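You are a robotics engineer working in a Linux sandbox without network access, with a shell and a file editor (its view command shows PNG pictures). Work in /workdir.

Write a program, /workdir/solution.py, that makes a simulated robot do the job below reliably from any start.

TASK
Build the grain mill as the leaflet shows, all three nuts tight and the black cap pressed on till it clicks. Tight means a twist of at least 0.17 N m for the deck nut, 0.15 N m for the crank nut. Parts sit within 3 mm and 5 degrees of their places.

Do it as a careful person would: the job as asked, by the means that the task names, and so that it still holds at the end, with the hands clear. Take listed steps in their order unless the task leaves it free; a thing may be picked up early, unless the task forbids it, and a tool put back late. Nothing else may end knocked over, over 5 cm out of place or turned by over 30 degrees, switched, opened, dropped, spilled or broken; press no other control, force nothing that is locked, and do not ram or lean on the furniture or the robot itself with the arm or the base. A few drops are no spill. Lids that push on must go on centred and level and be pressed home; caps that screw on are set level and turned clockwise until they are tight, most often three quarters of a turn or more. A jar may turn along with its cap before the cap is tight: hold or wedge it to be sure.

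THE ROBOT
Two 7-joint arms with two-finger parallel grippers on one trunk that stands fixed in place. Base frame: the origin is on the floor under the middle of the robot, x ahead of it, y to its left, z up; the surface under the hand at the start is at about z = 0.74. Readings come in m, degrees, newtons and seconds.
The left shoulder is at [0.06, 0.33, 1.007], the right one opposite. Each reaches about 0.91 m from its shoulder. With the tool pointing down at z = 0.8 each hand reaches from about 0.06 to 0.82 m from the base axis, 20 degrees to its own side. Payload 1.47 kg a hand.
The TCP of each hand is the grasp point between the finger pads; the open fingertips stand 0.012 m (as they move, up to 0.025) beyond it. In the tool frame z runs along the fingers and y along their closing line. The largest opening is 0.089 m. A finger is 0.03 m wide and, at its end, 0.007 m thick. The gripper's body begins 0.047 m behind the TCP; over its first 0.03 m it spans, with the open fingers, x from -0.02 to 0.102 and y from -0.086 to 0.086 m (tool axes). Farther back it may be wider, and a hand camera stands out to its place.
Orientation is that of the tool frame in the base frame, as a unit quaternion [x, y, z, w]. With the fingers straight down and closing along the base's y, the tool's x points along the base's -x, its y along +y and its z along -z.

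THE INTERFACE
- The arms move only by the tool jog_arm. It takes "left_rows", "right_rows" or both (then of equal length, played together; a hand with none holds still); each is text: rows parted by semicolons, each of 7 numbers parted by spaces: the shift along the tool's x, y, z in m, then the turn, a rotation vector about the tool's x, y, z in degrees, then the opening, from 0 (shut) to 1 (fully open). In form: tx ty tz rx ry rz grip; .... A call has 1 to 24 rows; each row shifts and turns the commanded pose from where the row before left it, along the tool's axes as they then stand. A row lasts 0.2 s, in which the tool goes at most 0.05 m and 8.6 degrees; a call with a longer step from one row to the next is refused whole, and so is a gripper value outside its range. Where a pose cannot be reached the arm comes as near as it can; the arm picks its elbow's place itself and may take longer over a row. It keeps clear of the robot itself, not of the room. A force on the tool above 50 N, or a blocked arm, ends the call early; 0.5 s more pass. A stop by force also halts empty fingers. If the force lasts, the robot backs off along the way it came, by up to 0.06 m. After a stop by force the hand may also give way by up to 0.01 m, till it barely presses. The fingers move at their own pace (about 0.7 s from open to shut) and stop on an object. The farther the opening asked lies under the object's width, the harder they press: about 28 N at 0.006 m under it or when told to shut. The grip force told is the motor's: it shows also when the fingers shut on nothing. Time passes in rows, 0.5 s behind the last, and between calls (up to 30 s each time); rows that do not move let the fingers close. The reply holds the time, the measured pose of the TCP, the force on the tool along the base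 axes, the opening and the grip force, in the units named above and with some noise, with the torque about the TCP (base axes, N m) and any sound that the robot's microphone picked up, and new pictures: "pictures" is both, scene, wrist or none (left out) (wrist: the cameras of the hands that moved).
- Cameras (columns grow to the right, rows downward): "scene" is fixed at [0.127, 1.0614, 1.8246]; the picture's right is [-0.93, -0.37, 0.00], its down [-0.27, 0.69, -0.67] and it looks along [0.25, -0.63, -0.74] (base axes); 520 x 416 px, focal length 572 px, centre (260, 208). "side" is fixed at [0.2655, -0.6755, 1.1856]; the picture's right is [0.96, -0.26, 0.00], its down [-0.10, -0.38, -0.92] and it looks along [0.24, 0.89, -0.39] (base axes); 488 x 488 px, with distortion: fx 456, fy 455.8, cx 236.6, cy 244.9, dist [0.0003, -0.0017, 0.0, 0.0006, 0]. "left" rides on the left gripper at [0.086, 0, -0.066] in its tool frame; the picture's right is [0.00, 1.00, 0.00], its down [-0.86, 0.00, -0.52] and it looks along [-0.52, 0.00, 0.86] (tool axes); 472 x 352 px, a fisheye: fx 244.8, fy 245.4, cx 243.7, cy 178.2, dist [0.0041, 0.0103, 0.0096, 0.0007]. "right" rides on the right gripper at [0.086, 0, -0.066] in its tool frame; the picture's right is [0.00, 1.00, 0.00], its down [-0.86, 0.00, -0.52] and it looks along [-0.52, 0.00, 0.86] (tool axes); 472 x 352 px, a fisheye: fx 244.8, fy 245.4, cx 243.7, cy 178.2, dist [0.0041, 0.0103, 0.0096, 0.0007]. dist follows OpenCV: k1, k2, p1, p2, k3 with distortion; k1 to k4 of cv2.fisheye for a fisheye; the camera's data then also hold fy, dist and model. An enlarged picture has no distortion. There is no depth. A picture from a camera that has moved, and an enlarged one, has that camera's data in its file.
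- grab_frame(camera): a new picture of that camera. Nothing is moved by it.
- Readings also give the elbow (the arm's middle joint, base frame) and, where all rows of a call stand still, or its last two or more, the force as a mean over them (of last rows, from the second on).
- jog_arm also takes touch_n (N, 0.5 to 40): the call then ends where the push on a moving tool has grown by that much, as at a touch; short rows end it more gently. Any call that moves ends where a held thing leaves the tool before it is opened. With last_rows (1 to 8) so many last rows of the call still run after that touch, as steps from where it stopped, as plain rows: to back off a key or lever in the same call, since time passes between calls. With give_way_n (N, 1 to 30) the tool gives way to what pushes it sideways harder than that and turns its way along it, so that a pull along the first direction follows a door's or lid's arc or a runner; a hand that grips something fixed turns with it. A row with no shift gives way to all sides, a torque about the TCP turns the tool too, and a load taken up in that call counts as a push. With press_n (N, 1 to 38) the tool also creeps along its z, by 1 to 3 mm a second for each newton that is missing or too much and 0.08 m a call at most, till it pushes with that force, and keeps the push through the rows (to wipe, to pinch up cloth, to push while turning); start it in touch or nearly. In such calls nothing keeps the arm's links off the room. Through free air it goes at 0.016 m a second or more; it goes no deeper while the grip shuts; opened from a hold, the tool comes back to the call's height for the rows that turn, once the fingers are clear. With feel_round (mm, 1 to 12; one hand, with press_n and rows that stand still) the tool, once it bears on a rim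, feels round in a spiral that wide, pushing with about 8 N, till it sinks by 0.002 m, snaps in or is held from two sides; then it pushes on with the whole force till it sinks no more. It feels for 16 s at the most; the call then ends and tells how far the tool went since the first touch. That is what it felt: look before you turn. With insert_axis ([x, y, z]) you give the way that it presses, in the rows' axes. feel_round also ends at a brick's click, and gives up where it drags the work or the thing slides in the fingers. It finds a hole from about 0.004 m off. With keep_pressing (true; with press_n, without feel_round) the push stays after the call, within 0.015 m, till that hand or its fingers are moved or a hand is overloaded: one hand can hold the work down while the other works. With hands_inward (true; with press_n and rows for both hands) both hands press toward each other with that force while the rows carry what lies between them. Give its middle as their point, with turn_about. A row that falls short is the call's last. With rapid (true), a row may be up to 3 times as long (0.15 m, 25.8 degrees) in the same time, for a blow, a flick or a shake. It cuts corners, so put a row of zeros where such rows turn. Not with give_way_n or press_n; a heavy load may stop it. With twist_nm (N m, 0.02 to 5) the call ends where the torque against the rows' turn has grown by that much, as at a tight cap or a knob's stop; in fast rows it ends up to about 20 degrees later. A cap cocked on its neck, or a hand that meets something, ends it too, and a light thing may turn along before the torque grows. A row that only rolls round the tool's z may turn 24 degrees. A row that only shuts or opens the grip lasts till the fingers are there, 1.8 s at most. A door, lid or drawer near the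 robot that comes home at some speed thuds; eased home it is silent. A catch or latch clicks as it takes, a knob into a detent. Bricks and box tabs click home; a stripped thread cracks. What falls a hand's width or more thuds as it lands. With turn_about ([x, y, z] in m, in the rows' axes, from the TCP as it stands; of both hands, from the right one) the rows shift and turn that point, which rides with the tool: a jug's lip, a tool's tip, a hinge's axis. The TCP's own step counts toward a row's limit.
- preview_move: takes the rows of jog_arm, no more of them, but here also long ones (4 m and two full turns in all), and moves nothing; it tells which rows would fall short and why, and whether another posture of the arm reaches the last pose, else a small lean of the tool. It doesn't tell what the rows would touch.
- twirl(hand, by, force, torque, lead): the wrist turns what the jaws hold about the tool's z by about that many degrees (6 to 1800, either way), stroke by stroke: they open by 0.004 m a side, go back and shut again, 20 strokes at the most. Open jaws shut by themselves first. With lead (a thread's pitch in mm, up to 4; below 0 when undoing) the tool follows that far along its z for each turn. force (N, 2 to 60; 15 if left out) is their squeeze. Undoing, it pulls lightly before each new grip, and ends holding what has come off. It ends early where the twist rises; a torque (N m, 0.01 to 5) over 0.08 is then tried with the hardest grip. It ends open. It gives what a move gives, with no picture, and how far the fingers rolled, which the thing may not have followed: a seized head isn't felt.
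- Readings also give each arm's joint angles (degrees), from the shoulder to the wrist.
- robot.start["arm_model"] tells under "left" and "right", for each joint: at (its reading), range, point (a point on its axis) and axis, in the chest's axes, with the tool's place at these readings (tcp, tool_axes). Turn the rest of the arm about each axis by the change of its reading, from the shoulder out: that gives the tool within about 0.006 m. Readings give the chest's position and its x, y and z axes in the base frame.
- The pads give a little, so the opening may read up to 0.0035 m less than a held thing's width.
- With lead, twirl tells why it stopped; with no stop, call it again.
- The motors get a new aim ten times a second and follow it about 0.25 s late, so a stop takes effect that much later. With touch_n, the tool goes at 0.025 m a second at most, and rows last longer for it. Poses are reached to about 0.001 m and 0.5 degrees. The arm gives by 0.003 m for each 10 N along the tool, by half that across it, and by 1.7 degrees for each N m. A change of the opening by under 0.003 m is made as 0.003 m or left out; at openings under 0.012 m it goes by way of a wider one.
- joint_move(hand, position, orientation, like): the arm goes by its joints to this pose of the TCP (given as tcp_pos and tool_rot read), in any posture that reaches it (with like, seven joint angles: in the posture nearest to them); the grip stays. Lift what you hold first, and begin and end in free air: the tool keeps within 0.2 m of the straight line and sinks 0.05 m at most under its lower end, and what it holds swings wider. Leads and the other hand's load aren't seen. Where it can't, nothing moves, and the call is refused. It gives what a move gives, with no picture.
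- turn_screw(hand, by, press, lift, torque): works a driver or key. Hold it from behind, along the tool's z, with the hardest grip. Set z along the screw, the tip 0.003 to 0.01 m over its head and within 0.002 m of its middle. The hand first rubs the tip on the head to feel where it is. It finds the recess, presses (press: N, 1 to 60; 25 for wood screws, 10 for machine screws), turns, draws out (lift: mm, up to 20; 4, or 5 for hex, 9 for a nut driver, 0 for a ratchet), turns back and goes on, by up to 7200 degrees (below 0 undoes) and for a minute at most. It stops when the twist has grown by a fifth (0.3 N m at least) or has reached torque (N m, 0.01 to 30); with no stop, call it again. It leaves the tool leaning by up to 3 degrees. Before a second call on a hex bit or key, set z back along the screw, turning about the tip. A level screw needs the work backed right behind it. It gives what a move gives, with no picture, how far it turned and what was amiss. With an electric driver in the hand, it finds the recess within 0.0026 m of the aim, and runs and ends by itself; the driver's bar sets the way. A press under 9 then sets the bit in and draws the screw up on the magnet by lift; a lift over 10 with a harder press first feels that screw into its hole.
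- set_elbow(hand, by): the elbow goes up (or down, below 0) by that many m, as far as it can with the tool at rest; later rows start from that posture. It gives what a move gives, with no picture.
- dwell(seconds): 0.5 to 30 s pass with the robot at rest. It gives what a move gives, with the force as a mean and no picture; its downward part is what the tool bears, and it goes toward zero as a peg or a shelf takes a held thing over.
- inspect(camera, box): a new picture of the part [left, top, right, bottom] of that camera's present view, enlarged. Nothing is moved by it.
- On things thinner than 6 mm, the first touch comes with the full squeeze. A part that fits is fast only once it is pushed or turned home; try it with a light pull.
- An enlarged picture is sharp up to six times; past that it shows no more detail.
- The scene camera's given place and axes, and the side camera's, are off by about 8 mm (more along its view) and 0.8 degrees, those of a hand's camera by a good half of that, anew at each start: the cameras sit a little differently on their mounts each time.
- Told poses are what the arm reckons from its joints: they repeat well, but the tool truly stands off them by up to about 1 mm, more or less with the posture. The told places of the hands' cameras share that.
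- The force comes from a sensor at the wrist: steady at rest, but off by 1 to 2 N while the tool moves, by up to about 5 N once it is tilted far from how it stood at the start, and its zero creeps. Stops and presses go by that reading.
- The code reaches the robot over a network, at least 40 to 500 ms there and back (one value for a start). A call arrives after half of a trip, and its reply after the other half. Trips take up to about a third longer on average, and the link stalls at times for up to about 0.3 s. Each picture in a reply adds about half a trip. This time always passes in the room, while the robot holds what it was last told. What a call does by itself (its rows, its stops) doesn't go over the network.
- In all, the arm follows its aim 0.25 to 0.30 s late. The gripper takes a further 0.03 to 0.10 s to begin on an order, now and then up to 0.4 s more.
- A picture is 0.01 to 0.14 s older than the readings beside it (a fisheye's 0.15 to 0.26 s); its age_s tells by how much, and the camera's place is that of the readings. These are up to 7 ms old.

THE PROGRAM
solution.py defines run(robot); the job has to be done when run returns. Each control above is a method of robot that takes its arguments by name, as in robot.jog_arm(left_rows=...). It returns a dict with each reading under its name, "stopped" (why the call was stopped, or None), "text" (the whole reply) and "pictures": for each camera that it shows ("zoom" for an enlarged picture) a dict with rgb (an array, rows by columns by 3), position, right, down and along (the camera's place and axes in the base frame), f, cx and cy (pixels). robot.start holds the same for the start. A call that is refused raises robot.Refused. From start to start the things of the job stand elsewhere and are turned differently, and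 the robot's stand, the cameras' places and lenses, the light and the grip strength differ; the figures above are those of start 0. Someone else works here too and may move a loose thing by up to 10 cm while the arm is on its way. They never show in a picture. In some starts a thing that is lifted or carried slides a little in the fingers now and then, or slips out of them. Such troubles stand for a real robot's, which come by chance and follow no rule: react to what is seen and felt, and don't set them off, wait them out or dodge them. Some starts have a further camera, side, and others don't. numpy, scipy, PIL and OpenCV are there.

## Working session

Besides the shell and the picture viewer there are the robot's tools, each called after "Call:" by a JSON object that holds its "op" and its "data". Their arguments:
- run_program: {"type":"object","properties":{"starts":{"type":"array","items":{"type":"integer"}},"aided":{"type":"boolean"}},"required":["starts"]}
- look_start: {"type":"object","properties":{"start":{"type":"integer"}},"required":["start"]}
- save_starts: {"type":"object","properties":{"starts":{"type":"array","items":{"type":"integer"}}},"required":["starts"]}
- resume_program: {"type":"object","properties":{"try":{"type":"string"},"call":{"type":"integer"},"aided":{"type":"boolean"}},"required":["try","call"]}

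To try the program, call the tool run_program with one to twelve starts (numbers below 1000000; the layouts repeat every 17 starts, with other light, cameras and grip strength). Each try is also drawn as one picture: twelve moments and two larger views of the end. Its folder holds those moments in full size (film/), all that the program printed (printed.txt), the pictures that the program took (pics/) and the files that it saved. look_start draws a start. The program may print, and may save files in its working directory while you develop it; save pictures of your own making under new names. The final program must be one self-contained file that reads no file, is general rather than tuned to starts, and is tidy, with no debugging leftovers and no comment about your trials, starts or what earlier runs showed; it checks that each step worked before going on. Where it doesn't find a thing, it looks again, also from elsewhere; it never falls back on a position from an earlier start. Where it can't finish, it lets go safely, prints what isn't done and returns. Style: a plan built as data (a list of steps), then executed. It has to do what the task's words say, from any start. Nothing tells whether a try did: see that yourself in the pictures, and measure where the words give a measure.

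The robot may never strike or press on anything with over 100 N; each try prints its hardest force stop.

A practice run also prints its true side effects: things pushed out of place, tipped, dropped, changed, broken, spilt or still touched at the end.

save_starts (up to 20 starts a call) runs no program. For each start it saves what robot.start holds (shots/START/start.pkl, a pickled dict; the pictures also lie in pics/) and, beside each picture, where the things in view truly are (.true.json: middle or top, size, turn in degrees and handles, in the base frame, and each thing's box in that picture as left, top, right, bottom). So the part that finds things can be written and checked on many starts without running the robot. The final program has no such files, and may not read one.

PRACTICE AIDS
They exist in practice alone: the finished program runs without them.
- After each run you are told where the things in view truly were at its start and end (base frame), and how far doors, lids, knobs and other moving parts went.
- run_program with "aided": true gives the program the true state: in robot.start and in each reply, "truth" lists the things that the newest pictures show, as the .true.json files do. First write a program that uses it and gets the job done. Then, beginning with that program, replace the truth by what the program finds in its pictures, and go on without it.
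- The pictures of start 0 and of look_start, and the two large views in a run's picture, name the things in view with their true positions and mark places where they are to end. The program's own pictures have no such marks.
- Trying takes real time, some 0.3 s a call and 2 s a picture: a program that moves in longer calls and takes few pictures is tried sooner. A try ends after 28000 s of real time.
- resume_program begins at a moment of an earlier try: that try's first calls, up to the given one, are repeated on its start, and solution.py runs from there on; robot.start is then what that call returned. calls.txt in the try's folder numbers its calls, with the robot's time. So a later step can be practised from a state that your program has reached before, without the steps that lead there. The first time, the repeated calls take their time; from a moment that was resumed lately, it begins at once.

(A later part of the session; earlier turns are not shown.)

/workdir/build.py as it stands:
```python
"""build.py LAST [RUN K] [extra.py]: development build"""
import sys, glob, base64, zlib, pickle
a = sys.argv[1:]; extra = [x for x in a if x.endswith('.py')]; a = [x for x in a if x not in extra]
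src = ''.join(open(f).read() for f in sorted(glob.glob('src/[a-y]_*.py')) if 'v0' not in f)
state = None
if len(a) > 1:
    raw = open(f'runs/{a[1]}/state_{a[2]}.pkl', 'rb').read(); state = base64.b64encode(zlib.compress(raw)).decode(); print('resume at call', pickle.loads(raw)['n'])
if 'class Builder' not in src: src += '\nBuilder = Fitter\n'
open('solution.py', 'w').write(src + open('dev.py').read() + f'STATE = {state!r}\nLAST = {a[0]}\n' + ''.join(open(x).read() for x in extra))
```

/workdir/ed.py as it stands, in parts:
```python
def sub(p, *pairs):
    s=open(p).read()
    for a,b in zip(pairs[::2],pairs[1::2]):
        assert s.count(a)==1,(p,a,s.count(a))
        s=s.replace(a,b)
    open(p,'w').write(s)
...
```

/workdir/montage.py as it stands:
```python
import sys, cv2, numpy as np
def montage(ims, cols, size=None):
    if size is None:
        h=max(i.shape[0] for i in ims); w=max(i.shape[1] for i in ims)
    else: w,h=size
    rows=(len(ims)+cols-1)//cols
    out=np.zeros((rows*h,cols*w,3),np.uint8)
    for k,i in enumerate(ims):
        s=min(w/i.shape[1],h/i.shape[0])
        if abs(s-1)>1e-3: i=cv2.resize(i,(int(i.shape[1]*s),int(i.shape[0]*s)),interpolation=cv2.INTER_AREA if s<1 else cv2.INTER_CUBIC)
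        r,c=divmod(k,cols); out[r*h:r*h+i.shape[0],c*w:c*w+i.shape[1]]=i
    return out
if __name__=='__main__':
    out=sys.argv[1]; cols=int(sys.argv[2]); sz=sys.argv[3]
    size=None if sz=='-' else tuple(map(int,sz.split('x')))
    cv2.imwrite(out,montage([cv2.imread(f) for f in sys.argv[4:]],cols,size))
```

```bash
cd /workdir && cat src/h_work.py
```

```text
# ----------------------------------------------------------------------------
# Fetching a part and putting it in its place
# ----------------------------------------------------------------------------

# How far each part of the mill may stand off where it was thought: shifts, then turns, about its origin.
PLAY = {
    'base': (1, 1, 0.4, 0.05, 0.05, 0.3),
    'deck': (1, 1, 0.4, 0.1, 0.1, 0.4),
    'spindle': (0.4, 0.4, 0.3, 2, 2, 6),
    'crank': (1.5, 1.5, 0.4, 1, 1, 6),
}
SOME_PLAY = (0.8, 0.8, 0.3, 0.5, 0.5, 2)

SEATED = 2.5
SIDE_STEPS = [(r * math.cos(a), r * math.sin(a)) for r, count in ((0.8, 5), (1.5, 9), (2.2, 13))
              for a in 4 * np.pi * samples(count)]


@dataclass
class Choice:
    """Which hand takes a part, how, and which way round the part goes in."""
    arm: Arm
    grip: Grip
    hold: np.ndarray            # the tool's pose in the part's frame
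    seat: int                   # which of the seats offered
    slide: float


class Fitter(Bench):

    # Looking closely

    def look(self, arm, thing, prior, reach=4.0, turns=(0,), focus=None):
        """Fits the thing to a new picture. Returns the fit, or None if it is not there."""
        arm.rest()
        if thing is arm.held:
            thing.pose = arm.pose @ arm.in_hand
        view = arm.picture(apply(thing.pose, thing.shape.sparse if focus is None else focus))
        bodies = self.bodies(but=thing)
        if arm.held and arm.held is not thing:
            bodies.append((arm.held.shape, view.tool @ arm.in_hand))
        scale = view.scale(thing.middle)
        slack = int(np.clip(round(0.6 / scale), 1, 5))
        axes = arm.pose[:3, [0, 2]] if thing is arm.held else np.eye(3)[:, :2]
        pose, _ = max((best_shift(thing.shape, thing.pose @ spin(z=turn), view, grid(reach, slack * scale, axes), slack, bodies)
                       for turn in turns), key=lambda entry: entry[1])
        anchor = frame(thing.pose[:3, 3], rotation_vector(pose))
        fit = fit_edges(thing.shape, pose, view, prior, bodies, (1.5 * slack + 1,) * 3 + (slack + 0.5, 2, 1.5, 1, 1), anchor)
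        return fit if fit.support > 0.35 else None

    def locate(self, arm, thing, reach, any_heading=False):
        """Measures a loose thing anew. If it is gone, it is sought."""
        period = 90 if thing.kind == 'spindle' else LOOKS.get(thing.kind, (None, 180))[1]
        turns = np.arange(-45, 45, 6) if any_heading and period == 90 else (0, -3, 3) if period else (0,)
        spread = {'deck': (8, 8, 8, 6, 6, 5), 'spindle': (4, 4, 0.5, 2, 2, 8)}.get(thing.kind, (8, 8, 0.6, 0.1, 0.1, 8))
        if 'panel' in thing.kind:
            spread = (8, 8, 0.6, 3, 0.2, 3)
        fit = self.look(arm, thing, belief(spread, thing.pose), reach, turns)
        if not fit:
            self.loose.remove(thing)
            self.lost[thing.kind] = thing.middle
            raise Trouble(f'the {thing.kind} is no longer where it was')
        thing.pose = fit.pose

    def measure_hold(self, arm):
        """Measures how the held part sits in the hand."""
        part = arm.held
        pivot = arm.pose[:3, :3] @ ((0, 0, finger_reach(arm.width) - 6) - arm.in_hand[:3, 3])
        fit = self.look(arm, part, belief((1.0, 0.5, 1.0, 1, 2, 1), arm.pose, pivot), 3)
        if not fit:
            raise Trouble(f'the {part.kind} is not in the hand as it should be')
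        part.pose, arm.in_hand = fit.pose, inverse(arm.pose) @ fit.pose

    @property
    def landmark(self):
        """The name of the part that shows best where the mill stands."""
        return 'deck' if 'deck' in self.mill else 'base'

    def measure_part(self, arm, name):
        """Measures a part of the mill. The landmark takes all the others along."""
        part = self.mill[name]
        turns = (0, -6, 6, -12, 12) if name in ('spindle', 'crank') else (0,)
        fit = self.look(arm, part, belief(PLAY.get(name, SOME_PLAY)), 4, turns)
        if not fit:
            raise Trouble(f'the {name} is not where it should be')
        if name == self.landmark:
            self.shift_mill(name, fit.pose)
        part.pose = fit.pose

    def measure_mill(self, arm, *names):
        self.shift_mill('base', standing(self.mill['base'].pose))
        for name in dict.fromkeys((self.landmark, *names)):
            self.measure_part(arm, name)

    def shift_mill(self, name, pose):
        change = pose @ inverse(self.mill[name].pose)
        for part in self.mill.values():
            part.pose = squared(change @ part.pose)

    # Choosing a way

    def seat(self, step, turn):
        return self.mill[step.guide].pose @ frame(step.place, (0, 0, turn))

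    def clear_height(self, shape, pose, others, gap=5.0):
        """How far above this pose the shape is clear of the others, from there on up."""
        return next((h + 2 for h in range(150, -1, -2) if clearance((shape, pose @ shift(z=h)), others, gap + 1) < gap), 0)

    def can_take(self, thing, grip, hold):
        others = self.obstacles(but=thing) + [TABLE_BODY]
        opening = min(grip.width + grip.spare, FULL_OPENING)
        return all(clearance(body, others, 5) > (0.3 if height == 0 else 3) and clearance(body, [thing.body], 3) > 0.5
                   for height in (0, 10, 25, 50, 80) for body in hand_bodies(raised(thing.pose @ hold, height), opening))

    def lowest_release(self, tool, grip, hover):
        """How far above this pose the hand has to stop, to come down and open without touching the mill."""
        others = self.obstacles()

        def free(height):
            return all(clearance(body, others, 3) > 0.8 for opening in (grip.width, min(grip.width + 6, FULL_OPENING))
                       for body in hand_bodies(raised(tool, height), opening))

        blocked = next((height for height in range(5 * (hover // 5 + 1), -1, -5) if not free(height)), None)
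        return 0 if blocked is None else next((blocked + up for up in range(1, 5) if free(blocked + up)), blocked + 5)

    def choose(self, thing, seats, slide=0.0):
        """The hand and grip that suit both where the part lies and one of the seats, or None."""
        seats = np.array(seats)
        hover = self.clear_height(thing.shape, seats[0], [part.body for part in self.mill.values()])
        options = []
        for arm, grip in itertools.product(self.arms, GRIPS[thing.kind]):
            for lean in grip.leans:
                holds = np.array([grip.tool(bearing, lean) for bearing in grip.bearings])
                takes, puts = thing.pose @ holds, seats[:, None] @ holds
                costs = np.maximum(arm.strain(takes), arm.strain(raised(takes, 40))) + grip.cost + lean / 60 \
                    + np.maximum(arm.strain(puts), arm.strain(raised(puts, hover))) \
                    + np.maximum(-arm.outward * thing.pose[1, 3] - 50, 0) / 200 \
                    + (np.abs(arm.posture(takes)[1][6]) + np.abs(arm.posture(puts)[1][6])) / 600
                options += [(costs[t, b], arm, grip, holds[b], t) for t, b in np.argwhere(np.isfinite(costs))]
        best, best_cost, known = None, np.inf, {}
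        for cost, arm, grip, hold, t in sorted(options, key=lambda option: option[0]):
            if cost >= best_cost:
                break
            take, put = ('take', *np.round(hold, 2).flat), ('put', *np.round(seats[t] @ hold, 2).flat)
            if take not in known:
                known[take] = self.can_take(thing, grip, hold)
            if known[take] and put not in known:
                known[put] = self.lowest_release(seats[t] @ hold, grip, hover)
            if known[take] and known[put] <= slide and cost + known[put] / 25 < best_cost:
                best, best_cost = Choice(arm, grip, hold, t, known[put]), cost + known[put] / 25
        return best

    def turns(self, step):
        return step.turns

    def seats(self, step):
        return [self.seat(step, turn) for turn in self.turns(step)]

    # Fetching

    def fetch(self, thing, seats, slide=0.0):
        """Takes the thing up in a way that suits one of the seats. Returns the choice."""
        choice = self.choose(thing, seats, slide)
        rise = max(apply(thing.pose, thing.shape.corners)[:, 2].max() - thing.pose[2, 3] - choice.grip.low, 0) + 8
        lookout = choice.arm.within_reach(raised(thing.pose @ choice.hold, rise + 15) @ shift(z=-50))
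        self.head_for(choice.arm, lookout, FULL_OPENING)
        self.locate(choice.arm, thing, 8, any_heading=True)
        if thing.kind in ('spindle', 'cone burr'):
            choice = self.choose(thing, seats, slide)
            if not choice:
                raise Trouble(f'no hand can take the {thing.kind} as it stands')
        self.grasp(thing, choice, rise)
        return choice

    def relay(self, step, thing):
        """Sets the thing down on a bare spot from which a hand can take it to its place."""
        spots = sorted(itertools.product(range(380, 600, 30), range(-240, 241, 30)), key=lambda s: math.hypot(s[0] - 450, s[1] / 2))
        arm = self.nearer_arm(thing.middle)
        view = self.overview(arm, (480, 0))
        bare = paint_masks(view)['table']
        self.loose.remove(thing)
        for spot in spots:
            ring = view.project([(*spot, TABLE)] + [(spot[0] + r * math.cos(a), spot[1] + r * math.sin(a), TABLE)
                                                    for r in [thing.shape.radius + 35] for a in 2 * np.pi * samples(16)])
            if not view.shows(ring).all() or bare[patch_of(view, ring) > 0].mean() < 0.97:
                continue
            seats = [frame((*spot, TABLE), (0, 0, turn)) for turn in range(0, 360, 45)]
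            seats = [seat for seat in seats if self.choose(Thing(thing.kind, seat), self.seats(step), step.slide)]
            if seats and self.choose(thing, seats):
                break
        else:
            raise Trouble(f'no hand can take the {thing.kind} to its place')
        self.loose.append(thing)
        choice = self.fetch(thing, seats)
        self.set_down(choice.arm, seats[choice.seat])

    def set_down(self, arm, seat):
        """Puts the held thing on the table, or back into its stand."""
        thing = arm.held
        above = seat @ shift(z=self.clear_height(thing.shape, seat, self.bodies()) + 10) @ inverse(arm.in_hand)
        self.travel(arm, above)
        arm.settle(above)
        self.work_in(arm, seat, 0)
        thing.pose = seat
        self.release(arm)
        self.loose.append(thing)
        self.rise(arm, thing)

    def grasp(self, thing, choice, rise):
        arm, grip = choice.arm, choice.grip
        self.take_turn(arm)
        self.travel(arm, raised(thing.pose @ choice.hold, rise), min(grip.width + grip.spare, FULL_OPENING))
        self.locate(arm, thing, 4)
        take = thing.pose @ choice.hold
        arm.settle(raised(take, rise))
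        if arm.move(raised(arm.aim, -rise), step=10, touch_n=5):
            raise Trouble(f'the fingers met something on their way to the {thing.kind}')
        arm.jaws(max(grip.width - 10, 0))
        if abs(arm.width + 1.5 - grip.width) > 4:
            raise Trouble(f'the fingers missed the {thing.kind}')
        self.loose.remove(thing)
        arm.held, arm.in_hand = thing, inverse(arm.pose) @ thing.pose
        lift = self.clear_height(thing.shape, thing.pose, self.bodies()) + 10
        arm.move(raised(arm.aim, min(lift, 30)), step=8)
        self.travel(arm, arm.within_reach(raised(take, max(lift, 30))))
        self.measure_hold(arm)

    # Placing

    def viewpoint(self, arm, near, guide):
        """A pose near this one from which the camera sees the landmark and the guide well."""
        points = [apply(thing.pose, thing.shape.sparse[::max(len(thing.shape.sparse) // 60, 1)])
                  for thing in (self.mill[self.landmark], guide)]
        level = spin(z=bearing_of(near))

        def cost(offset):
            tool = moved(near, apply(level, offset))
            if not np.isfinite(arm.strain(tool)) or self.gap(arm, tool, arm.opening, 6) < 3:
                return np.inf
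            return norm(np.array(offset)) / 500 - sum(min(arm.would_see(tool, some).mean(), 0.6) for some in points)

        return moved(near, apply(level, min(itertools.product((0, -40, -80, -120), (0, -70, 70), (0, 40, 80)), key=cost)))

    def line_up(self, step, choice):
        """Brings the held part straight above its place. Returns how far above."""
        arm, guide = choice.arm, self.mill[step.guide]
        hover = self.clear_height(arm.held.shape, self.seats(step)[choice.seat], [part.body for part in self.mill.values()])

        def above(extra=0.0):
            return self.seats(step)[choice.seat] @ shift(z=hover + extra) @ inverse(arm.in_hand)

        self.travel(arm, self.viewpoint(arm, above(8), guide))
        self.measure_mill(arm, step.guide)
        self.travel(arm, above())
        self.measure_hold(arm)
        arm.settle(above())
        seat = self.seats(step)[choice.seat]
        mouth = self.clear_height(arm.held.shape, seat, [part.body for part in self.mill.values()], 1.3)
        if mouth + 8 < hover and not self.lower(arm, seat, mouth + 3, 8):
            arm.settle(above(mouth + 3 - hover))

    def height_over(self, arm, seat):
        """How far the held part is above its place."""
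        return (inverse(seat) @ arm.pose @ arm.in_hand)[2, 3]

    def lower(self, arm, seat, height, step, force=5.0):
        """Lowers the held part along the seat's axis to this height, or till it touches."""
        return arm.move(moved(arm.aim, seat[:3, 2] * (height - self.height_over(arm, seat))), step=step, touch_n=force)

    def sink(self, arm, seat, height, rim):
        """Lowers the held part as far as it will go. At each stop the hand gives way to the guide. Returns the height."""
        while True:
            if not self.lower(arm, seat, height, 3):
                return self.height_over(arm, seat)
            reached = self.height_over(arm, seat)
            if reached > rim - 1 or reached < SEATED:
                return reached
            rim = reached

    def work_in(self, arm, seat, height):
        """Lowers the held part to this height. Where it meets a rim, it tries again a little to each side in turn."""
        rim, centre, tries = np.inf, seat, []
        while True:
            reached = self.sink(arm, seat, height or -6, rim)
            if reached < height + SEATED:
                return
            if reached < rim - 2.5:
                x, y, _ = (inverse(seat) @ arm.pose @ arm.in_hand)[:3, 3]
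                rim, centre, tries = reached, seat @ shift(x, y), list(SIDE_STEPS)
            if not tries:
                raise Trouble(f'the {arm.held.kind} does not go in')
            arm.move(moved(arm.aim, seat[:3, 2] * (rim + 2 - reached)), step=4)
            arm.settle(centre @ shift(*tries.pop(0), rim + 2) @ inverse(arm.in_hand))

    def release(self, arm):
        arm.jaws(arm.width + 7)
        arm.held = None

    def rise(self, arm, part):
        """Lifts the open hand clear of the part."""
        height = next(h for h in range(10, 200, 5) if self.gap(arm, raised(arm.aim, h), arm.opening, 12) > 8
                      and clearance((finger_shape(round(arm.opening)), raised(arm.aim, h)), [part.body]) > 8)
        arm.move(arm.within_reach(raised(arm.aim, height)), step=15)

    def check(self, step, arm):
        """Looks whether the part sits in its place."""
        part = self.mill[step.name]
        self.travel(arm, self.viewpoint(arm, arm.within_reach(raised(arm.pose, 20)), part), FULL_OPENING)
        self.measure_mill(arm)
        self.look(arm, part, belief((0.5, 0.5, 1, 0.5, 0.5, 2)), 1)

    def place(self, step):
        """Fetches the step's part and puts it in its place."""
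        if not any(thing.kind == step.kind for thing in self.loose):
            self.search(step.kind)
        things = sorted((thing for thing in self.loose if thing.kind == step.kind), key=lambda thing: thing.pose[0, 3])
        thing = next((thing for thing in things if self.choose(thing, self.seats(step), step.slide)), None)
        if not thing:
            thing = things[0]
            self.relay(step, thing)
        choice = self.fetch(thing, self.seats(step), step.slide)
        self.line_up(step, choice)
        self.work_in(choice.arm, self.seats(step)[choice.seat], choice.slide + step.short)
        self.release(choice.arm)
        thing.pose = self.seats(step)[0] @ shift(z=step.short)
        self.mill[step.name] = thing
        self.rise(choice.arm, thing)
        self.check(step, choice.arm)

    def fit_part(self, step):
        for attempt in range(3):
            try:
                self.place(step)
                break
            except Trouble as trouble:
                print(f'{step.name}: {trouble}')
                if 'no longer' not in str(trouble) or attempt == 2:
                    raise
        if step.finish:
            getattr(self, step.finish)(step)
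```

```bash
cd /workdir && cat src/i_finish.py
```

```text
# ----------------------------------------------------------------------------
# Tightening the nuts and pressing the cap home
# ----------------------------------------------------------------------------

CRANK_LENGTH = 72.3
FORK, FORK_RUN = 12.0, 100.0    # the opening round the crank's pin, and the straight way in to it


class Wrench:
    """A hand round an upright nut. It turns about the nut through the widest range of bearings that is free."""

    def __init__(self, arm, nut, lean, others):
        self.arm, self.lean, self.grip, self.centre = arm, lean, GRIPS[nut.kind][0], nut.pose[:3, 3]
        self.wide, self.fast = self.grip.width + 10, 8 if lean else 23

        def free(bearing):
            tool = self.tool(bearing)
            return np.isfinite(arm.strain(tool)) and all(clearance(body, others, 3) > 1 for body in hand_bodies(tool, self.wide))

        runs = itertools.groupby(arm.azimuth(nut.pose) + np.arange(-140, 141, 10), free)
        self.bearings = max((list(run) for is_free, run in runs if is_free), key=len, default=[0])
        self.last, self.first = self.bearings[0], self.bearings[-1]
        self.middle, self.span = (self.first + self.last) / 2, self.first - self.last

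    def tool(self, bearing):
        return moved(self.grip.tool(bearing, self.lean), self.centre)

    @property
    def bearing(self):
        return self.middle + wrap(bearing_of(self.arm.aim) - self.middle)

    def turn(self, to, most, opening, **options):
        """Sets the jaws, then turns to this bearing by so many degrees a row at the most."""
        poses = [self.tool(bearing) for bearing in np.linspace(self.bearing, to, 1 + math.ceil(abs(to - self.bearing) / most))]
        return self.arm.follow(poses, [opening] * len(poses), **options)

    def stroke(self, length, most, twist):
        """Takes a new grip and turns clockwise. Returns whether the twist was reached."""
        self.turn(self.first, self.fast, self.wide)
        reason = self.turn(max(self.first - length, self.last), most, 0, twist_nm=twist)
        if abs(self.arm.width - self.grip.width) > 4:
            raise Trouble('the nut is not between the fingers')
        return reason is not None and 'torque' in reason

    def run_down(self, turns):
        """Spins the nut down its thread till it is snug."""
        for _ in range(math.ceil(360 * (turns + 4) / self.span)):
            if self.stroke(360, self.fast, 0.1) and self.stroke(92, 4, 0.08):
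                return
        raise Trouble('the nut does not get snug')

    def ease_off(self, angle=130.0):
        """Undoes the snug nut a little. That draws the spindle's square back from the corners of the crank's hole."""
        count = math.ceil(angle / self.span)
        for _ in range(count):
            self.turn(self.last, self.fast, self.wide)
            self.turn(self.last + angle / count, 6, 0)

    def tighten(self, twist):
        """Turns till the wrist feels well over this twist, or at least a little over it where the fingers slip first."""
        for spare in (0.07, 0.07, 0.07, 0.03, 0.02):
            if self.stroke(115, 5, twist + spare) and self.stroke(46, 2, twist + spare):
                return
        raise Trouble('the nut does not get tight')


class Builder(Fitter):

    @property
    def helper(self):
        """The arm that holds the crank while the other tightens its nut."""
        return self.other(self.nearer_arm(self.mill['base'].middle))

    def turns(self, step):
        """The crank goes on pointing to the helper's side."""
        if step.kind != 'crank':
            return step.turns
        return [min(step.turns, key=lambda turn: abs(wrap(heading(self.seat(step, turn)) - 110 * self.helper.outward)))]

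    def set_wrench(self, step, arms):
        """Puts the hand that suits best round the step's nut."""
        nut, seat = self.mill[step.name], self.seat(step, 0)
        others = self.obstacles(but=nut)
        wrench = max((Wrench(arm, Thing(nut.kind, seat), lean, others) for arm in arms for lean in (0, 10, 20, 30)),
                     key=lambda w: min(w.span, 130) / (1 + w.lean / 10) - norm(w.arm.pose[:3, 3] - w.centre) / 50)
        if wrench.span < 40:
            raise Trouble(f'no hand can turn the {step.name}')
        arm = wrench.arm
        self.head_for(arm, raised(wrench.tool(wrench.middle), 25), wrench.wide + 10)
        self.measure_mill(arm, step.name, *{'crank'} & set(self.mill))
        wrench.centre = np.array([*nut.pose[:2, 3], seat[2, 3]])
        arm.settle(raised(wrench.tool(wrench.middle), 25))
        if arm.move(raised(arm.aim, -25), step=6, touch_n=5):
            raise Trouble(f'the fingers met something on their way to the {step.name}')
        return wrench

    def fork_crank(self, wrench):
        """Puts the helper's fingers loosely round the crank's pin, so that the spindle cannot turn along."""
        helper, crank = self.helper, self.mill['crank']
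        hub = frame(crank.pose[:3, 3], (0, 0, heading(crank.pose)))
        others = self.obstacles() + [body for b in wrench.bearings[::2] for body in hand_bodies(wrench.tool(b), wrench.wide)]
        options = []
        for skew, lean in itertools.product(range(-45, 46, 15), (60, 75, 90)):
            tool = hub @ tool_pose((CRANK_LENGTH, 0, 33), 180 + skew, lean) @ shift(z=12 - finger_reach(FORK))
            aslant = wrap(bearing_of(tool) + 70 * helper.outward)
            strain = max(helper.strain(tool), helper.strain(tool @ shift(z=-FORK_RUN)))
            options.append((strain + (abs(aslant) / 2 + abs(skew) + 90 - lean) / 60, tool))
        for cost, tool in sorted(options, key=lambda option: option[0]):
            if np.isfinite(cost) and all(clearance(body, others) > 3 for back in np.linspace(0, FORK_RUN, 5)
                                         for body in hand_bodies(tool @ shift(z=-back), 36)):
                self.travel(helper, tool @ shift(z=-FORK_RUN), 36)
                if helper.move(tool, step=15, touch_n=6):
                    raise Trouble('the helping hand met something on its way to the crank')
                return helper.jaws(FORK)
        raise Trouble('no hand can hold the crank')

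    def tighten_deck_nut(self, step):
        wrench = self.set_wrench(step, self.arms)
        wrench.run_down(step.short)
        wrench.tighten(step.twist)
        self.leave_nut(step, wrench)

    def tighten_crank_nut(self, step):
        wrench = self.set_wrench(step, [self.other(self.helper)])
        self.fork_crank(wrench)
        wrench.run_down(step.short)
        wrench.ease_off()
        wrench.tighten(step.twist)
        self.helper.jaws(36)
        self.helper.move(self.helper.aim @ shift(z=-FORK_RUN), step=15)
        self.park(self.helper)
        self.leave_nut(step, wrench)

    def leave_nut(self, step, wrench):
        nut = self.mill[step.name]
        nut.pose = self.seat(step, 0)
        wrench.arm.jaws(wrench.wide)
        self.rise(wrench.arm, nut)
        self.check(step, wrench.arm)

    def press_cap(self, step):
        """Presses on the cap with the shut fingertips, harder each time, till it clicks."""
        cap = self.mill[step.name]
        top = apply(cap.pose, (0, 0, cap.shape.high[2]))

        def tool(arm, lean):
            return tool_pose(top, arm.azimuth(cap.pose), lean) @ shift(x=12 * (lean > 0), z=-finger_reach(0))

        arm, lean = min(itertools.product(self.arms, (0, 10, 20, 30)), key=lambda way: way[1] / 10
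                        + way[0].strain(raised(tool(*way), 10)) + norm(way[0].pose[:3, 3] - top) / 1000)
        self.head_for(arm, raised(tool(arm, lean), 35), 50)
        self.measure_mill(arm, 'crank', step.name)
        top = apply(cap.pose, (0, 0, cap.shape.high[2]))
        arm.jaws(0)
        arm.settle(raised(tool(arm, lean), 6))
        for force in (12, 18, 25):
            if not any(hand.clicked for hand in self.arms):
                arm.move(raised(arm.aim, -30), step=1.5, touch_n=force)
                arm.move(raised(tool(arm, lean), 6), step=4)
        arm.move(raised(arm.aim, 30))
        if not any(hand.clicked for hand in self.arms):
            raise Trouble('the cap does not click')

    def point_crank(self, step):
        """Turns the spindle by its nut till the crank points as on the leaflet."""
        crank = self.mill['crank']
        wrench = self.set_wrench(step, self.arms)
        for _ in range(8):
            off = wrap(heading(crank.pose) - heading(self.mill['base'].pose))
            if abs(off) < 2:
                break
            turn = np.clip(off, -wrench.span, wrench.span)
            wrench.turn(wrench.middle + turn / 2, wrench.fast, wrench.wide)
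            wrench.turn(wrench.middle - turn / 2, 5, 0)
            wrench.arm.jaws(wrench.wide)
            hub = frame(crank.pose[:3, 3])
            for name in ('crank', 'crank grip', 'cap'):
                self.mill[name].pose = hub @ spin(z=-turn) @ inverse(hub) @ self.mill[name].pose
            wrench.turn(wrench.middle, wrench.fast, wrench.wide)
            self.measure_part(wrench.arm, 'crank')
        self.rise(wrench.arm, self.mill[step.name])
```

```bash
cd /workdir && cat src/c_vision.py src/d_find.py
```

```text
# ----------------------------------------------------------------------------
# Pictures, and fitting a shape's edges to them
# ----------------------------------------------------------------------------

RAY_STEPS = np.concatenate([np.arange(0.6, 6, 0.9), np.arange(6, 40, 2.0), np.arange(40, 150, 3.5)])


def told_pose(picture):
    pose = frame(1000 * np.asarray(picture['position']))
    pose[:3, :3] = Rotation.from_matrix(np.stack([picture[axis] for axis in ('right', 'down', 'along')], 1)).as_matrix()
    return pose


class View:
    """An enlarged picture of a hand camera."""

    def __init__(self, picture, tool, mount, opening):
        self.tool, self.pose, self.opening = tool, tool @ mount, opening
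        self.focal = float(picture['f'])
        self.centre = np.array([picture['cx'], picture['cy']], float) - 0.5
        self.rgb = picture['rgb']
        self.size = np.array(self.rgb.shape[1::-1])
        tones = cv2.GaussianBlur(np.sqrt(self.rgb.astype(np.float32) + 6), (0, 0), 1.0)
        self.slopes = [cv2.Sobel(tones, cv2.CV_32F, *order, scale=1 / 8) for order in ((1, 0), (0, 1))]
        self.noise = max(float(np.percentile(norm(self.slopes[0][::3, ::3]), 35)), 0.006)
        self._edge_maps = {}

    def pixels(self, in_camera):
        return in_camera[..., :2] / np.maximum(in_camera[..., 2:], 1.0) * self.focal + self.centre

    def project(self, points):
        return self.pixels(apply(inverse(self.pose), points))

    def shows(self, pixels, border=2):
        return np.all((pixels > border) & (pixels < self.size - 1 - border), -1)

    def on_level(self, pixels, z):
        """Where the rays through these pixels meet the level z."""
        flat = (np.asarray(pixels, float) - self.centre) / self.focal
        rays = np.concatenate([flat, np.ones(flat.shape[:-1] + (1,))], -1) @ self.pose[:3, :3].T
        return self.pose[:3, 3] + rays * ((z - self.pose[2, 3]) / np.minimum(rays[..., 2:], -1e-3))

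    def strength(self, pixels, normals):
        """How sharply the picture changes along the normals, in units of its noise; pixels are n x m x 2."""
        x, y = np.ascontiguousarray(np.moveaxis(pixels, -1, 0), np.float32)
        gx, gy = (cv2.remap(slope, x, y, cv2.INTER_LINEAR) for slope in self.slopes)
        nx, ny = normals[:, 0, None, None], normals[:, 1, None, None]
        return np.maximum(norm(gx * nx + gy * ny) - 0.5 * norm(gx * ny - gy * nx), 0) / self.noise

    def edge_maps(self, slack):
        """For eight directions of the normal, how clear an edge lies within so many pixels (0 to 1)."""
        if not self._edge_maps:
            angle = np.pi * np.arange(8) / 8
            gx, gy = self.slopes
            maps = []
            for nx, ny in zip(np.cos(angle).astype(np.float32), np.sin(angle).astype(np.float32)):
                power = np.maximum(norm(gx * nx + gy * ny) - 0.5 * norm(gx * ny - gy * nx), 0) / self.noise
                power = np.maximum(power - cv2.blur(power, (9, 9)) * 0.7 - 1, 0)
                maps.append(power / (power + 4))
            self._edge_maps[0] = np.array(maps)
        if slack not in self._edge_maps:
            disc = cv2.getStructuringElement(cv2.MORPH_ELLIPSE, (2 * slack + 1,) * 2)
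            self._edge_maps[slack] = np.array([cv2.GaussianBlur(cv2.dilate(m, disc), (0, 0), 0.3 + slack / 2)
                                               for m in self._edge_maps[0]])
        return self._edge_maps[slack]

    def scale(self, point):
        """Millimetres a pixel at that point."""
        return float(apply(inverse(self.pose), point)[2]) / self.focal

    def edges_across(self, pixels, normals, reach):
        """Offsets and weights of the picture's edges along each normal."""
        offsets = np.arange(-math.ceil(reach) - 2, math.ceil(reach) + 3, dtype=float)
        power = self.strength(pixels[:, None] + offsets[None, :, None] * normals[:, None], normals)
        before, here, after = power[:, :-2], power[:, 1:-1], power[:, 2:]
        peak = (here >= before) & (here > after) & (here > 2.5)
        where = offsets[1:-1] + np.where(peak, 0.5 * (after - before) / np.maximum(2 * here - before - after, 1e-6), 0)
        rival = cv2.dilate(here, np.ones((1, 9), np.uint8))
        return where, peak * here ** 2 / (here ** 2 + 0.5 * rival ** 2 + 40) * 1.5


def hidden(points, eye, bodies):
    """Which points cannot be seen from the eye for the bodies, given as (shape, pose)."""
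    rays = unit(eye - points)
    out = np.zeros(len(points), bool)
    for shape, pose in bodies:
        local = inverse(pose)
        start, along = apply(local, points), rays @ local[:3, :3].T
        with np.errstate(divide='ignore', invalid='ignore'):
            sides = np.stack([(shape.low - start) / along, (shape.high - start) / along])
        enter, leave = np.maximum(np.nanmax(sides.min(0), 1), 0), np.nanmin(sides.max(0), 1)
        test = np.flatnonzero((leave > enter + 0.3) & (enter < norm(eye - points) - 25) & ~out)
        if len(test):
            steps = enter[test, None] + RAY_STEPS[RAY_STEPS < (leave - enter)[test].max() + 1]
            probes = start[test, None] + steps[..., None] * along[test, None]
            out[test] = np.any(shape.distance(probes, 0.01) < -0.05, 1)
    return out


def visible_edges(shape, pose, view, bodies=(), most=1400):
    """Edge points and tangents (in the shape's frame) that the view can see, and the length that each stands for."""
    eye = view.pose[:3, 3]
    points, tangents = shape.edges(apply(inverse(pose), eye))
    keep = np.flatnonzero(view.shows(view.project(apply(pose, points))))
    length = shape.pitch * max(len(keep) / most, 1)
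    keep = np.random.default_rng(0).permutation(keep)[:most]
    bodies = [(shape, pose), (finger_shape(round(view.opening)), view.tool), *bodies]
    keep = keep[~hidden(apply(pose, points[keep]), eye, bodies)]
    return points[keep], tangents[keep], length


def edge_pixels(view, pose, points, tangents):
    """Pixels and unit normals of a shape's edge points."""
    pixels = view.project(apply(pose, points))
    along = unit(view.project(apply(pose, points + 0.2 * tangents)) - pixels)
    return pixels, np.stack([-along[:, 1], along[:, 0]], 1)


def nudged(pose, change):
    """The pose shifted by change[:3] and turned about its own origin by change[3:], both in base axes."""
    out = frame(turn=change[3:]) @ pose
    out[:3, 3] = pose[:3, 3] + change[:3]
    return out


def change_between(pose, other):
    return np.concatenate([other[:3, 3] - pose[:3, 3], rotation_vector(other @ inverse(pose))])


def belief(spread, axes=np.eye(4), pivot=(0, 0, 0)):
    """The information matrix of a pose known to these spreads of shift and turn, along these axes.

    The pivot is the point, from the pose's origin, that the spreads of shift hold for."""
    lever = np.eye(6)
    lever[:3, 3:] = np.radians(np.cross(np.eye(3), pivot)).T
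    to_axes = np.kron(np.eye(2), axes[:3, :3].T) @ lever
    return to_axes.T @ np.diag(1 / np.square(spread)) @ to_axes


def grid(radius, step, axes=np.eye(4)[:3, :2]):
    """Shifts that cover a disc in the plane of two axes."""
    line = np.arange(-math.floor(radius / step), math.floor(radius / step) + 1) * step
    flat = np.stack(np.meshgrid(line, line), -1).reshape(-1, 2)
    return flat[norm(flat) <= radius] @ axes.T


def best_shift(shape, pose, view, shifts, slack, bodies=()):
    """The shifted pose whose edges lie best on the picture's, and how well (0 to 1)."""
    points, tangents, _ = visible_edges(shape, pose, view, bodies, most=400)
    if len(points) < 12:
        return pose, 0.0
    _, normals = edge_pixels(view, pose, points, tangents)
    direction = np.round(np.arctan2(normals[:, 1], normals[:, 0]) / np.pi * 8).astype(int) % 8
    pixels = np.clip(np.round(view.project(apply(pose, points) + shifts[:, None])).astype(int), 0, view.size - 1)
    scores = view.edge_maps(slack)[direction, pixels[..., 1], pixels[..., 0]].mean(1)
    return moved(pose, shifts[np.argmax(scores)]), float(scores.max())


@dataclass
class Fit:
    pose: np.ndarray
    information: np.ndarray
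    support: float
    length: float


def fit_edges(shape, pose, view, prior, bodies=(), widths=(4, 3, 2, 1.5, 1, 1), anchor=None):
    """Moves the shape till its edges lie on the picture's. The prior draws it toward the anchor pose."""
    anchor = pose if anchor is None else anchor
    information, support, seen_from = np.zeros((6, 6)), np.zeros(1), None
    for width in widths:
        if seen_from is None or norm(apply(pose, shape.corners) - seen_from).max() > 1.0:
            seen_from = apply(pose, shape.corners)
            points, tangents, length = visible_edges(shape, pose, view, bodies)
        if len(points) < 12:
            return Fit(pose, information, 0.0, 0.0)
        pixels, normals = edge_pixels(view, pose, points, tangents)
        offsets, weights = view.edges_across(pixels, normals, 3 * width + 1)
        scale = view.scale(apply(pose, shape.middle))
        weights = weights * np.exp(-0.5 * (offsets / math.hypot(width, 0.08 / scale)) ** 2)
        mass = weights.sum(1)
        misses, support = (weights * offsets).sum(1) / np.maximum(mass, 1e-9), mass / (mass + 0.3)
        placed = apply(pose, points)
        depth = apply(inverse(view.pose), placed)[:, 2:]
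        lens = np.column_stack([normals * view.focal, -np.sum(normals * (pixels - view.centre), 1)])
        push = lens / depth @ view.pose[:3, :3].T
        slopes = np.hstack([push, np.radians(np.cross(placed - pose[:3, 3], push))])
        trust = support * length / 8 / (0.4 ** 2 + (0.1 / scale) ** 2)
        information = slopes.T @ (slopes * trust[:, None])
        pull = slopes.T @ (trust * misses) + prior @ change_between(pose, anchor)
        pose = nudged(pose, np.linalg.solve(information + prior, pull))
    return Fit(pose, information, float(support.mean()), len(points) * length)


def solve_mount(views, fits, pose):
    """The error in the camera's mount and a thing's pose, from fits of that thing in views from several sides."""
    priors = np.concatenate([[4.0] * 3, [0.5] * 3, [30, 30, 0.5, 0.1, 0.1, 10]])
    arm_scatter = np.diag(np.square([0.35] * 3 + [0.06] * 3))
    unknowns = np.zeros(12)

    def misses(values):
        error, placed = frame(values[:3], values[3:6]), nudged(pose, values[6:])
        return [change_between(fit.pose, view.pose @ inverse(view.pose @ error) @ placed) for view, fit in zip(views, fits)]

    weights = [np.linalg.inv(np.linalg.inv(fit.information + 1e-6 * np.eye(6)) + arm_scatter) for fit in fits]
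    for _ in range(3):
        here = np.array(misses(unknowns))
        slopes = np.stack([(misses(unknowns + 0.01 * axis) - here) / 0.01 for axis in np.eye(12)], -1)
        matrix = np.diag(priors ** -2.0) + sum(s.T @ w @ s for s, w in zip(slopes, weights))
        pull = unknowns / priors ** 2 + sum(s.T @ w @ m for s, w, m in zip(slopes, weights, here))
        unknowns -= np.linalg.solve(matrix, pull)
    return frame(unknowns[:3], unknowns[3:6]), nudged(pose, unknowns[6:])


# ----------------------------------------------------------------------------
# Finding things on the table
# ----------------------------------------------------------------------------

TABLE = 740.0

# Brightness, redness and blueness as log ratios to the table's: means, then spreads.
PAINTS = {
    'table': ((-0.1, 0.0, 0.0), (0.3, 0.02, 0.022)),
    'light wood': ((-0.45, 0.31, -0.19), (0.35, 0.04, 0.04)),
    'dark wood': ((-1.05, 0.35, -0.09), (0.35, 0.06, 0.07)),
    'green': ((-0.75, -0.13, 0.04), (0.25, 0.045, 0.04)),
    'steel': ((-0.1, 0.1, 0.14), (0.4, 0.035, 0.04)),
    'iron': ((-0.7, 0.05, 0.13), (0.3, 0.04, 0.06)),
    'black': ((-1.3, 0.06, 0.14), (0.3, 0.06, 0.07)),
    'brass': ((-0.35, 0.26, -0.58), (0.5, 0.1, 0.14)),
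    'copper': ((-1.1, 0.8, -0.47), (0.4, 0.16, 0.16)),
    'red': ((-0.9, 0.8, 0.05), (0.3, 0.2, 0.06)),
}

# Each thing's paint, and the least turn about its axis that leaves its look the same (0: round).
LOOKS = {
    'base': ('green', 360), 'loaded rack': ('light wood', 180), 'drawer': ('dark wood', 360),
    'bridge': ('steel', 180), 'stand': ('dark wood', 0), 'gap ring': ('red', 0), 'cone burr': ('iron', 90),
    'deck': ('light wood', 180), 'ring burr': ('iron', 0), 'deck nut': ('brass', 0), 'hopper': ('copper', 180),
    'sleeve': ('brass', 0), 'crank': ('green', 360), 'crank nut': ('steel', 0), 'crank grip': ('dark wood', 0),
    'cap': ('black', 0),
}

STOCK = {kind: 2 if kind == 'deck nut' else 1 for kind in LOOKS if kind != 'base'}
MADE_OF = {
    'loaded rack': [('rack', (0, 0, 0))] + [('notched panel' if y else 'plain panel', (0, y, 6)) for y in RACK_SLOTS],
    'stand': [('stand', (0, 0, 0)), ('spindle', (0, 0, 5))],
}

STANDING = belief([8, 8, 0.5, 0.1, 0.1, 5])
PROPPED = belief([8, 8, 8, 6, 6, 5])


def paint_masks(view):
    """For each paint, which pixels may show it."""
    logs = np.log(cv2.GaussianBlur(view.rgb.astype(np.float32), (0, 0), 0.9) + 8)
    tints = np.stack([logs[..., 1], logs[..., 0] - logs[..., 1], logs[..., 2] - logs[..., 1]], -1)
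    some = tints[::4, ::4].reshape(-1, 3)
    green = some[(some[:, 1] < -0.03) & (some[:, 2] < 0.05) & (some[:, 0] > np.percentile(some[:, 0], 30))]
    tints -= np.median(green if len(green) else some, 0)
    off = {name: norm((tints - np.float32(mean)) / np.float32(spread)) for name, (mean, spread) in PAINTS.items()}
    return {name: (far < 3.2) & (far <= off['table']) for name, far in off.items()}


def blobs(mask, least, most):
    """The pixels of each patch of the mask whose area lies between these."""
    mask = cv2.morphologyEx(mask.astype(np.uint8), cv2.MORPH_OPEN, np.ones((2, 2), np.uint8))
    count, labels, stats, _ = cv2.connectedComponentsWithStats(cv2.morphologyEx(mask, cv2.MORPH_CLOSE, np.ones((3, 3))))
    return [np.argwhere(labels == i)[:, ::-1] for i in range(1, count) if least <= stats[i, cv2.CC_STAT_AREA] <= most]


def square_headings(view, blob):
    """The two headings, short of a quarter turn, along or across which most of a patch's edges run."""
    near = np.zeros(view.size[::-1], np.uint8)
    near[blob[:, 1], blob[:, 0]] = 1
    rows, columns = np.nonzero(cv2.dilate(near, np.ones((5, 5))))
    gx, gy = (slope[rows, columns] for slope in view.slopes)
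    xx, xy, yy = np.sum(gx * gx, 1), np.sum(gx * gy, 1), np.sum(gy * gy, 1)
    across = 0.5 * np.arctan2(2 * xy, xx - yy)
    pixels = np.stack([columns, rows], 1)
    run = view.on_level(pixels + np.stack([-np.sin(across), np.cos(across)], 1), TABLE) - view.on_level(pixels, TABLE)
    votes = np.bincount(np.round(np.degrees(np.arctan2(run[:, 1], run[:, 0]))).astype(int) % 90, np.sqrt(xx + yy), 90)
    votes = sum(np.roll(votes, step) * (3 - abs(step)) for step in range(-2, 3))
    first = int(np.argmax(votes))
    return first, int(np.argmax(votes * (np.abs(wrap(np.arange(90) - first, 90)) > 8)))


def match(shape, pose, view, bodies=()):
    """How well the shape's edges lie on the picture's (0 to 1)."""
    return best_shift(shape, pose, view, np.zeros((1, 3)), 1, bodies)[1]


def patch_of(view, pixels):
    """The convex patch round these pixels, as a mask."""
    hull = cv2.convexHull(np.round(pixels).astype(np.int32))
    return cv2.fillConvexPoly(np.zeros(view.size[::-1], np.uint8), hull, 1)


def bare_share(patch, masks):
    """How much of a band round the patch is bare table."""
    band = cv2.dilate(patch, np.ones((11, 11))) > cv2.dilate(patch, np.ones((5, 5)))
    return masks['table'][band].mean() if band.any() else 0.0


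@dataclass
class Sighting:
    kind: str
    pose: np.ndarray
    score: float


def sightings(kind, view, masks):
    """Each place where the view seems to show this kind of thing standing on the table."""
    shape, (paint, period) = SHAPES[kind], LOOKS[kind]
    scale = view.scale(view.on_level(view.centre, TABLE))
    extent = (shape.high - shape.low) / scale
    footprint = extent[0] * extent[1]
    slack = 1 + int(shape.radius / scale > 30) + int(shape.radius / scale > 70)
    found = []
    for blob in blobs(masks[paint], 0.15 * footprint, 2.5 * footprint + extent[0] * extent[2]):
        middle = view.on_level(blob.mean(0), TABLE + shape.middle[2])
        if not view.shows(blob.mean(0), 0.4 * shape.radius / scale) or bare_share(patch_of(view, blob), masks) < 0.15:
            continue
        turns = [first + quarter for first in square_headings(view, blob) for quarter in range(0, period, 90)] or [0]
        tries = [best_shift(shape, frame(middle, (0, 0, turn)) @ frame(-shape.middle), view,
                            grid(5 + 0.4 * shape.radius, slack * scale), slack) for turn in turns]
        for pose, score in sorted(tries, key=lambda entry: -entry[1])[:4]:
            if score > 0.35:
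                pose = fit_edges(shape, pose, view, PROPPED if kind == 'deck' else STANDING,
                                 widths=(slack + 1,) * 2 * slack + (1.5, 1, 1)).pose
                outline = view.project(apply(pose, shape.sparse))
                patch = patch_of(view, outline)
                painted = masks[paint][patch > 0].mean() if patch.any() else 0.0
                score = match(shape, pose, view) * math.sqrt(painted * view.shows(outline).mean()) * bare_share(patch, masks)
                found.append(Sighting(kind, pose, score))
    return found


def overlap(one, other):
    """Whether two things, given as (shape, pose), cannot both be there."""
    gap = norm((apply(one[1], one[0].middle) - apply(other[1], other[0].middle))[:2])
    return gap < 10 or clearance(one, [other]) < -2.5


def leaflets(view, masks):
    """A slab, as (shape, pose), for each leaflet in view. They lean back from a foot that faces the robot."""
    scale = view.scale(view.on_level(view.centre, TABLE))
    slabs = []
    for blob in blobs(masks['steel'], 4000 / scale ** 2, np.inf):
        x, y, _ = view.on_level(blob, TABLE).T
        foot = np.percentile(x, 0.5)
        sides = np.percentile(y[x < foot + 25], (0.5, 99.5)) + (-10, 10)
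        slabs.append((Shape([Box((0, 60), sides, (0, 290))], pitch=12), frame((foot, 0, TABLE), (0, 25, 0))))
    return slabs
```

```bash
cd /workdir; cat ed.py ov.py
```

```text
def sub(p, *pairs):
    s=open(p).read()
    for a,b in zip(pairs[::2],pairs[1::2]):
        assert s.count(a)==1,(p,a,s.count(a))
        s=s.replace(a,b)
    open(p,'w').write(s)
def between(p, a, b, new):
    s=open(p).read(); i=s.index(a); j=s.index(b,i) if b else len(s)
    open(p,'w').write(s[:i]+new+s[j:])
"""ov.py RUN FROM TO [cols size]: montage of overlays"""
import sys, glob, cv2
from montage import montage
r, a, b = sys.argv[1], int(sys.argv[2]), int(sys.argv[3]); cols = int(sys.argv[4]) if len(sys.argv) > 4 else 4; size = int(sys.argv[5]) if len(sys.argv) > 5 else 400
fs = [f for f in sorted(glob.glob(f'runs/{r}/o*.jpg')) if a <= int(f.split('/')[-1][1:5]) <= b]
cv2.imwrite('v/m.png', montage([cv2.imread(f) for f in fs], min(cols, len(fs)), (size, size)))
```

```bash
cd /workdir && python - <<'E'
from ed import sub
sub('src/i_finish.py', 'angle=130.0', 'angle=180.0')
E
python build.py 19
```

```text
(no output)
```

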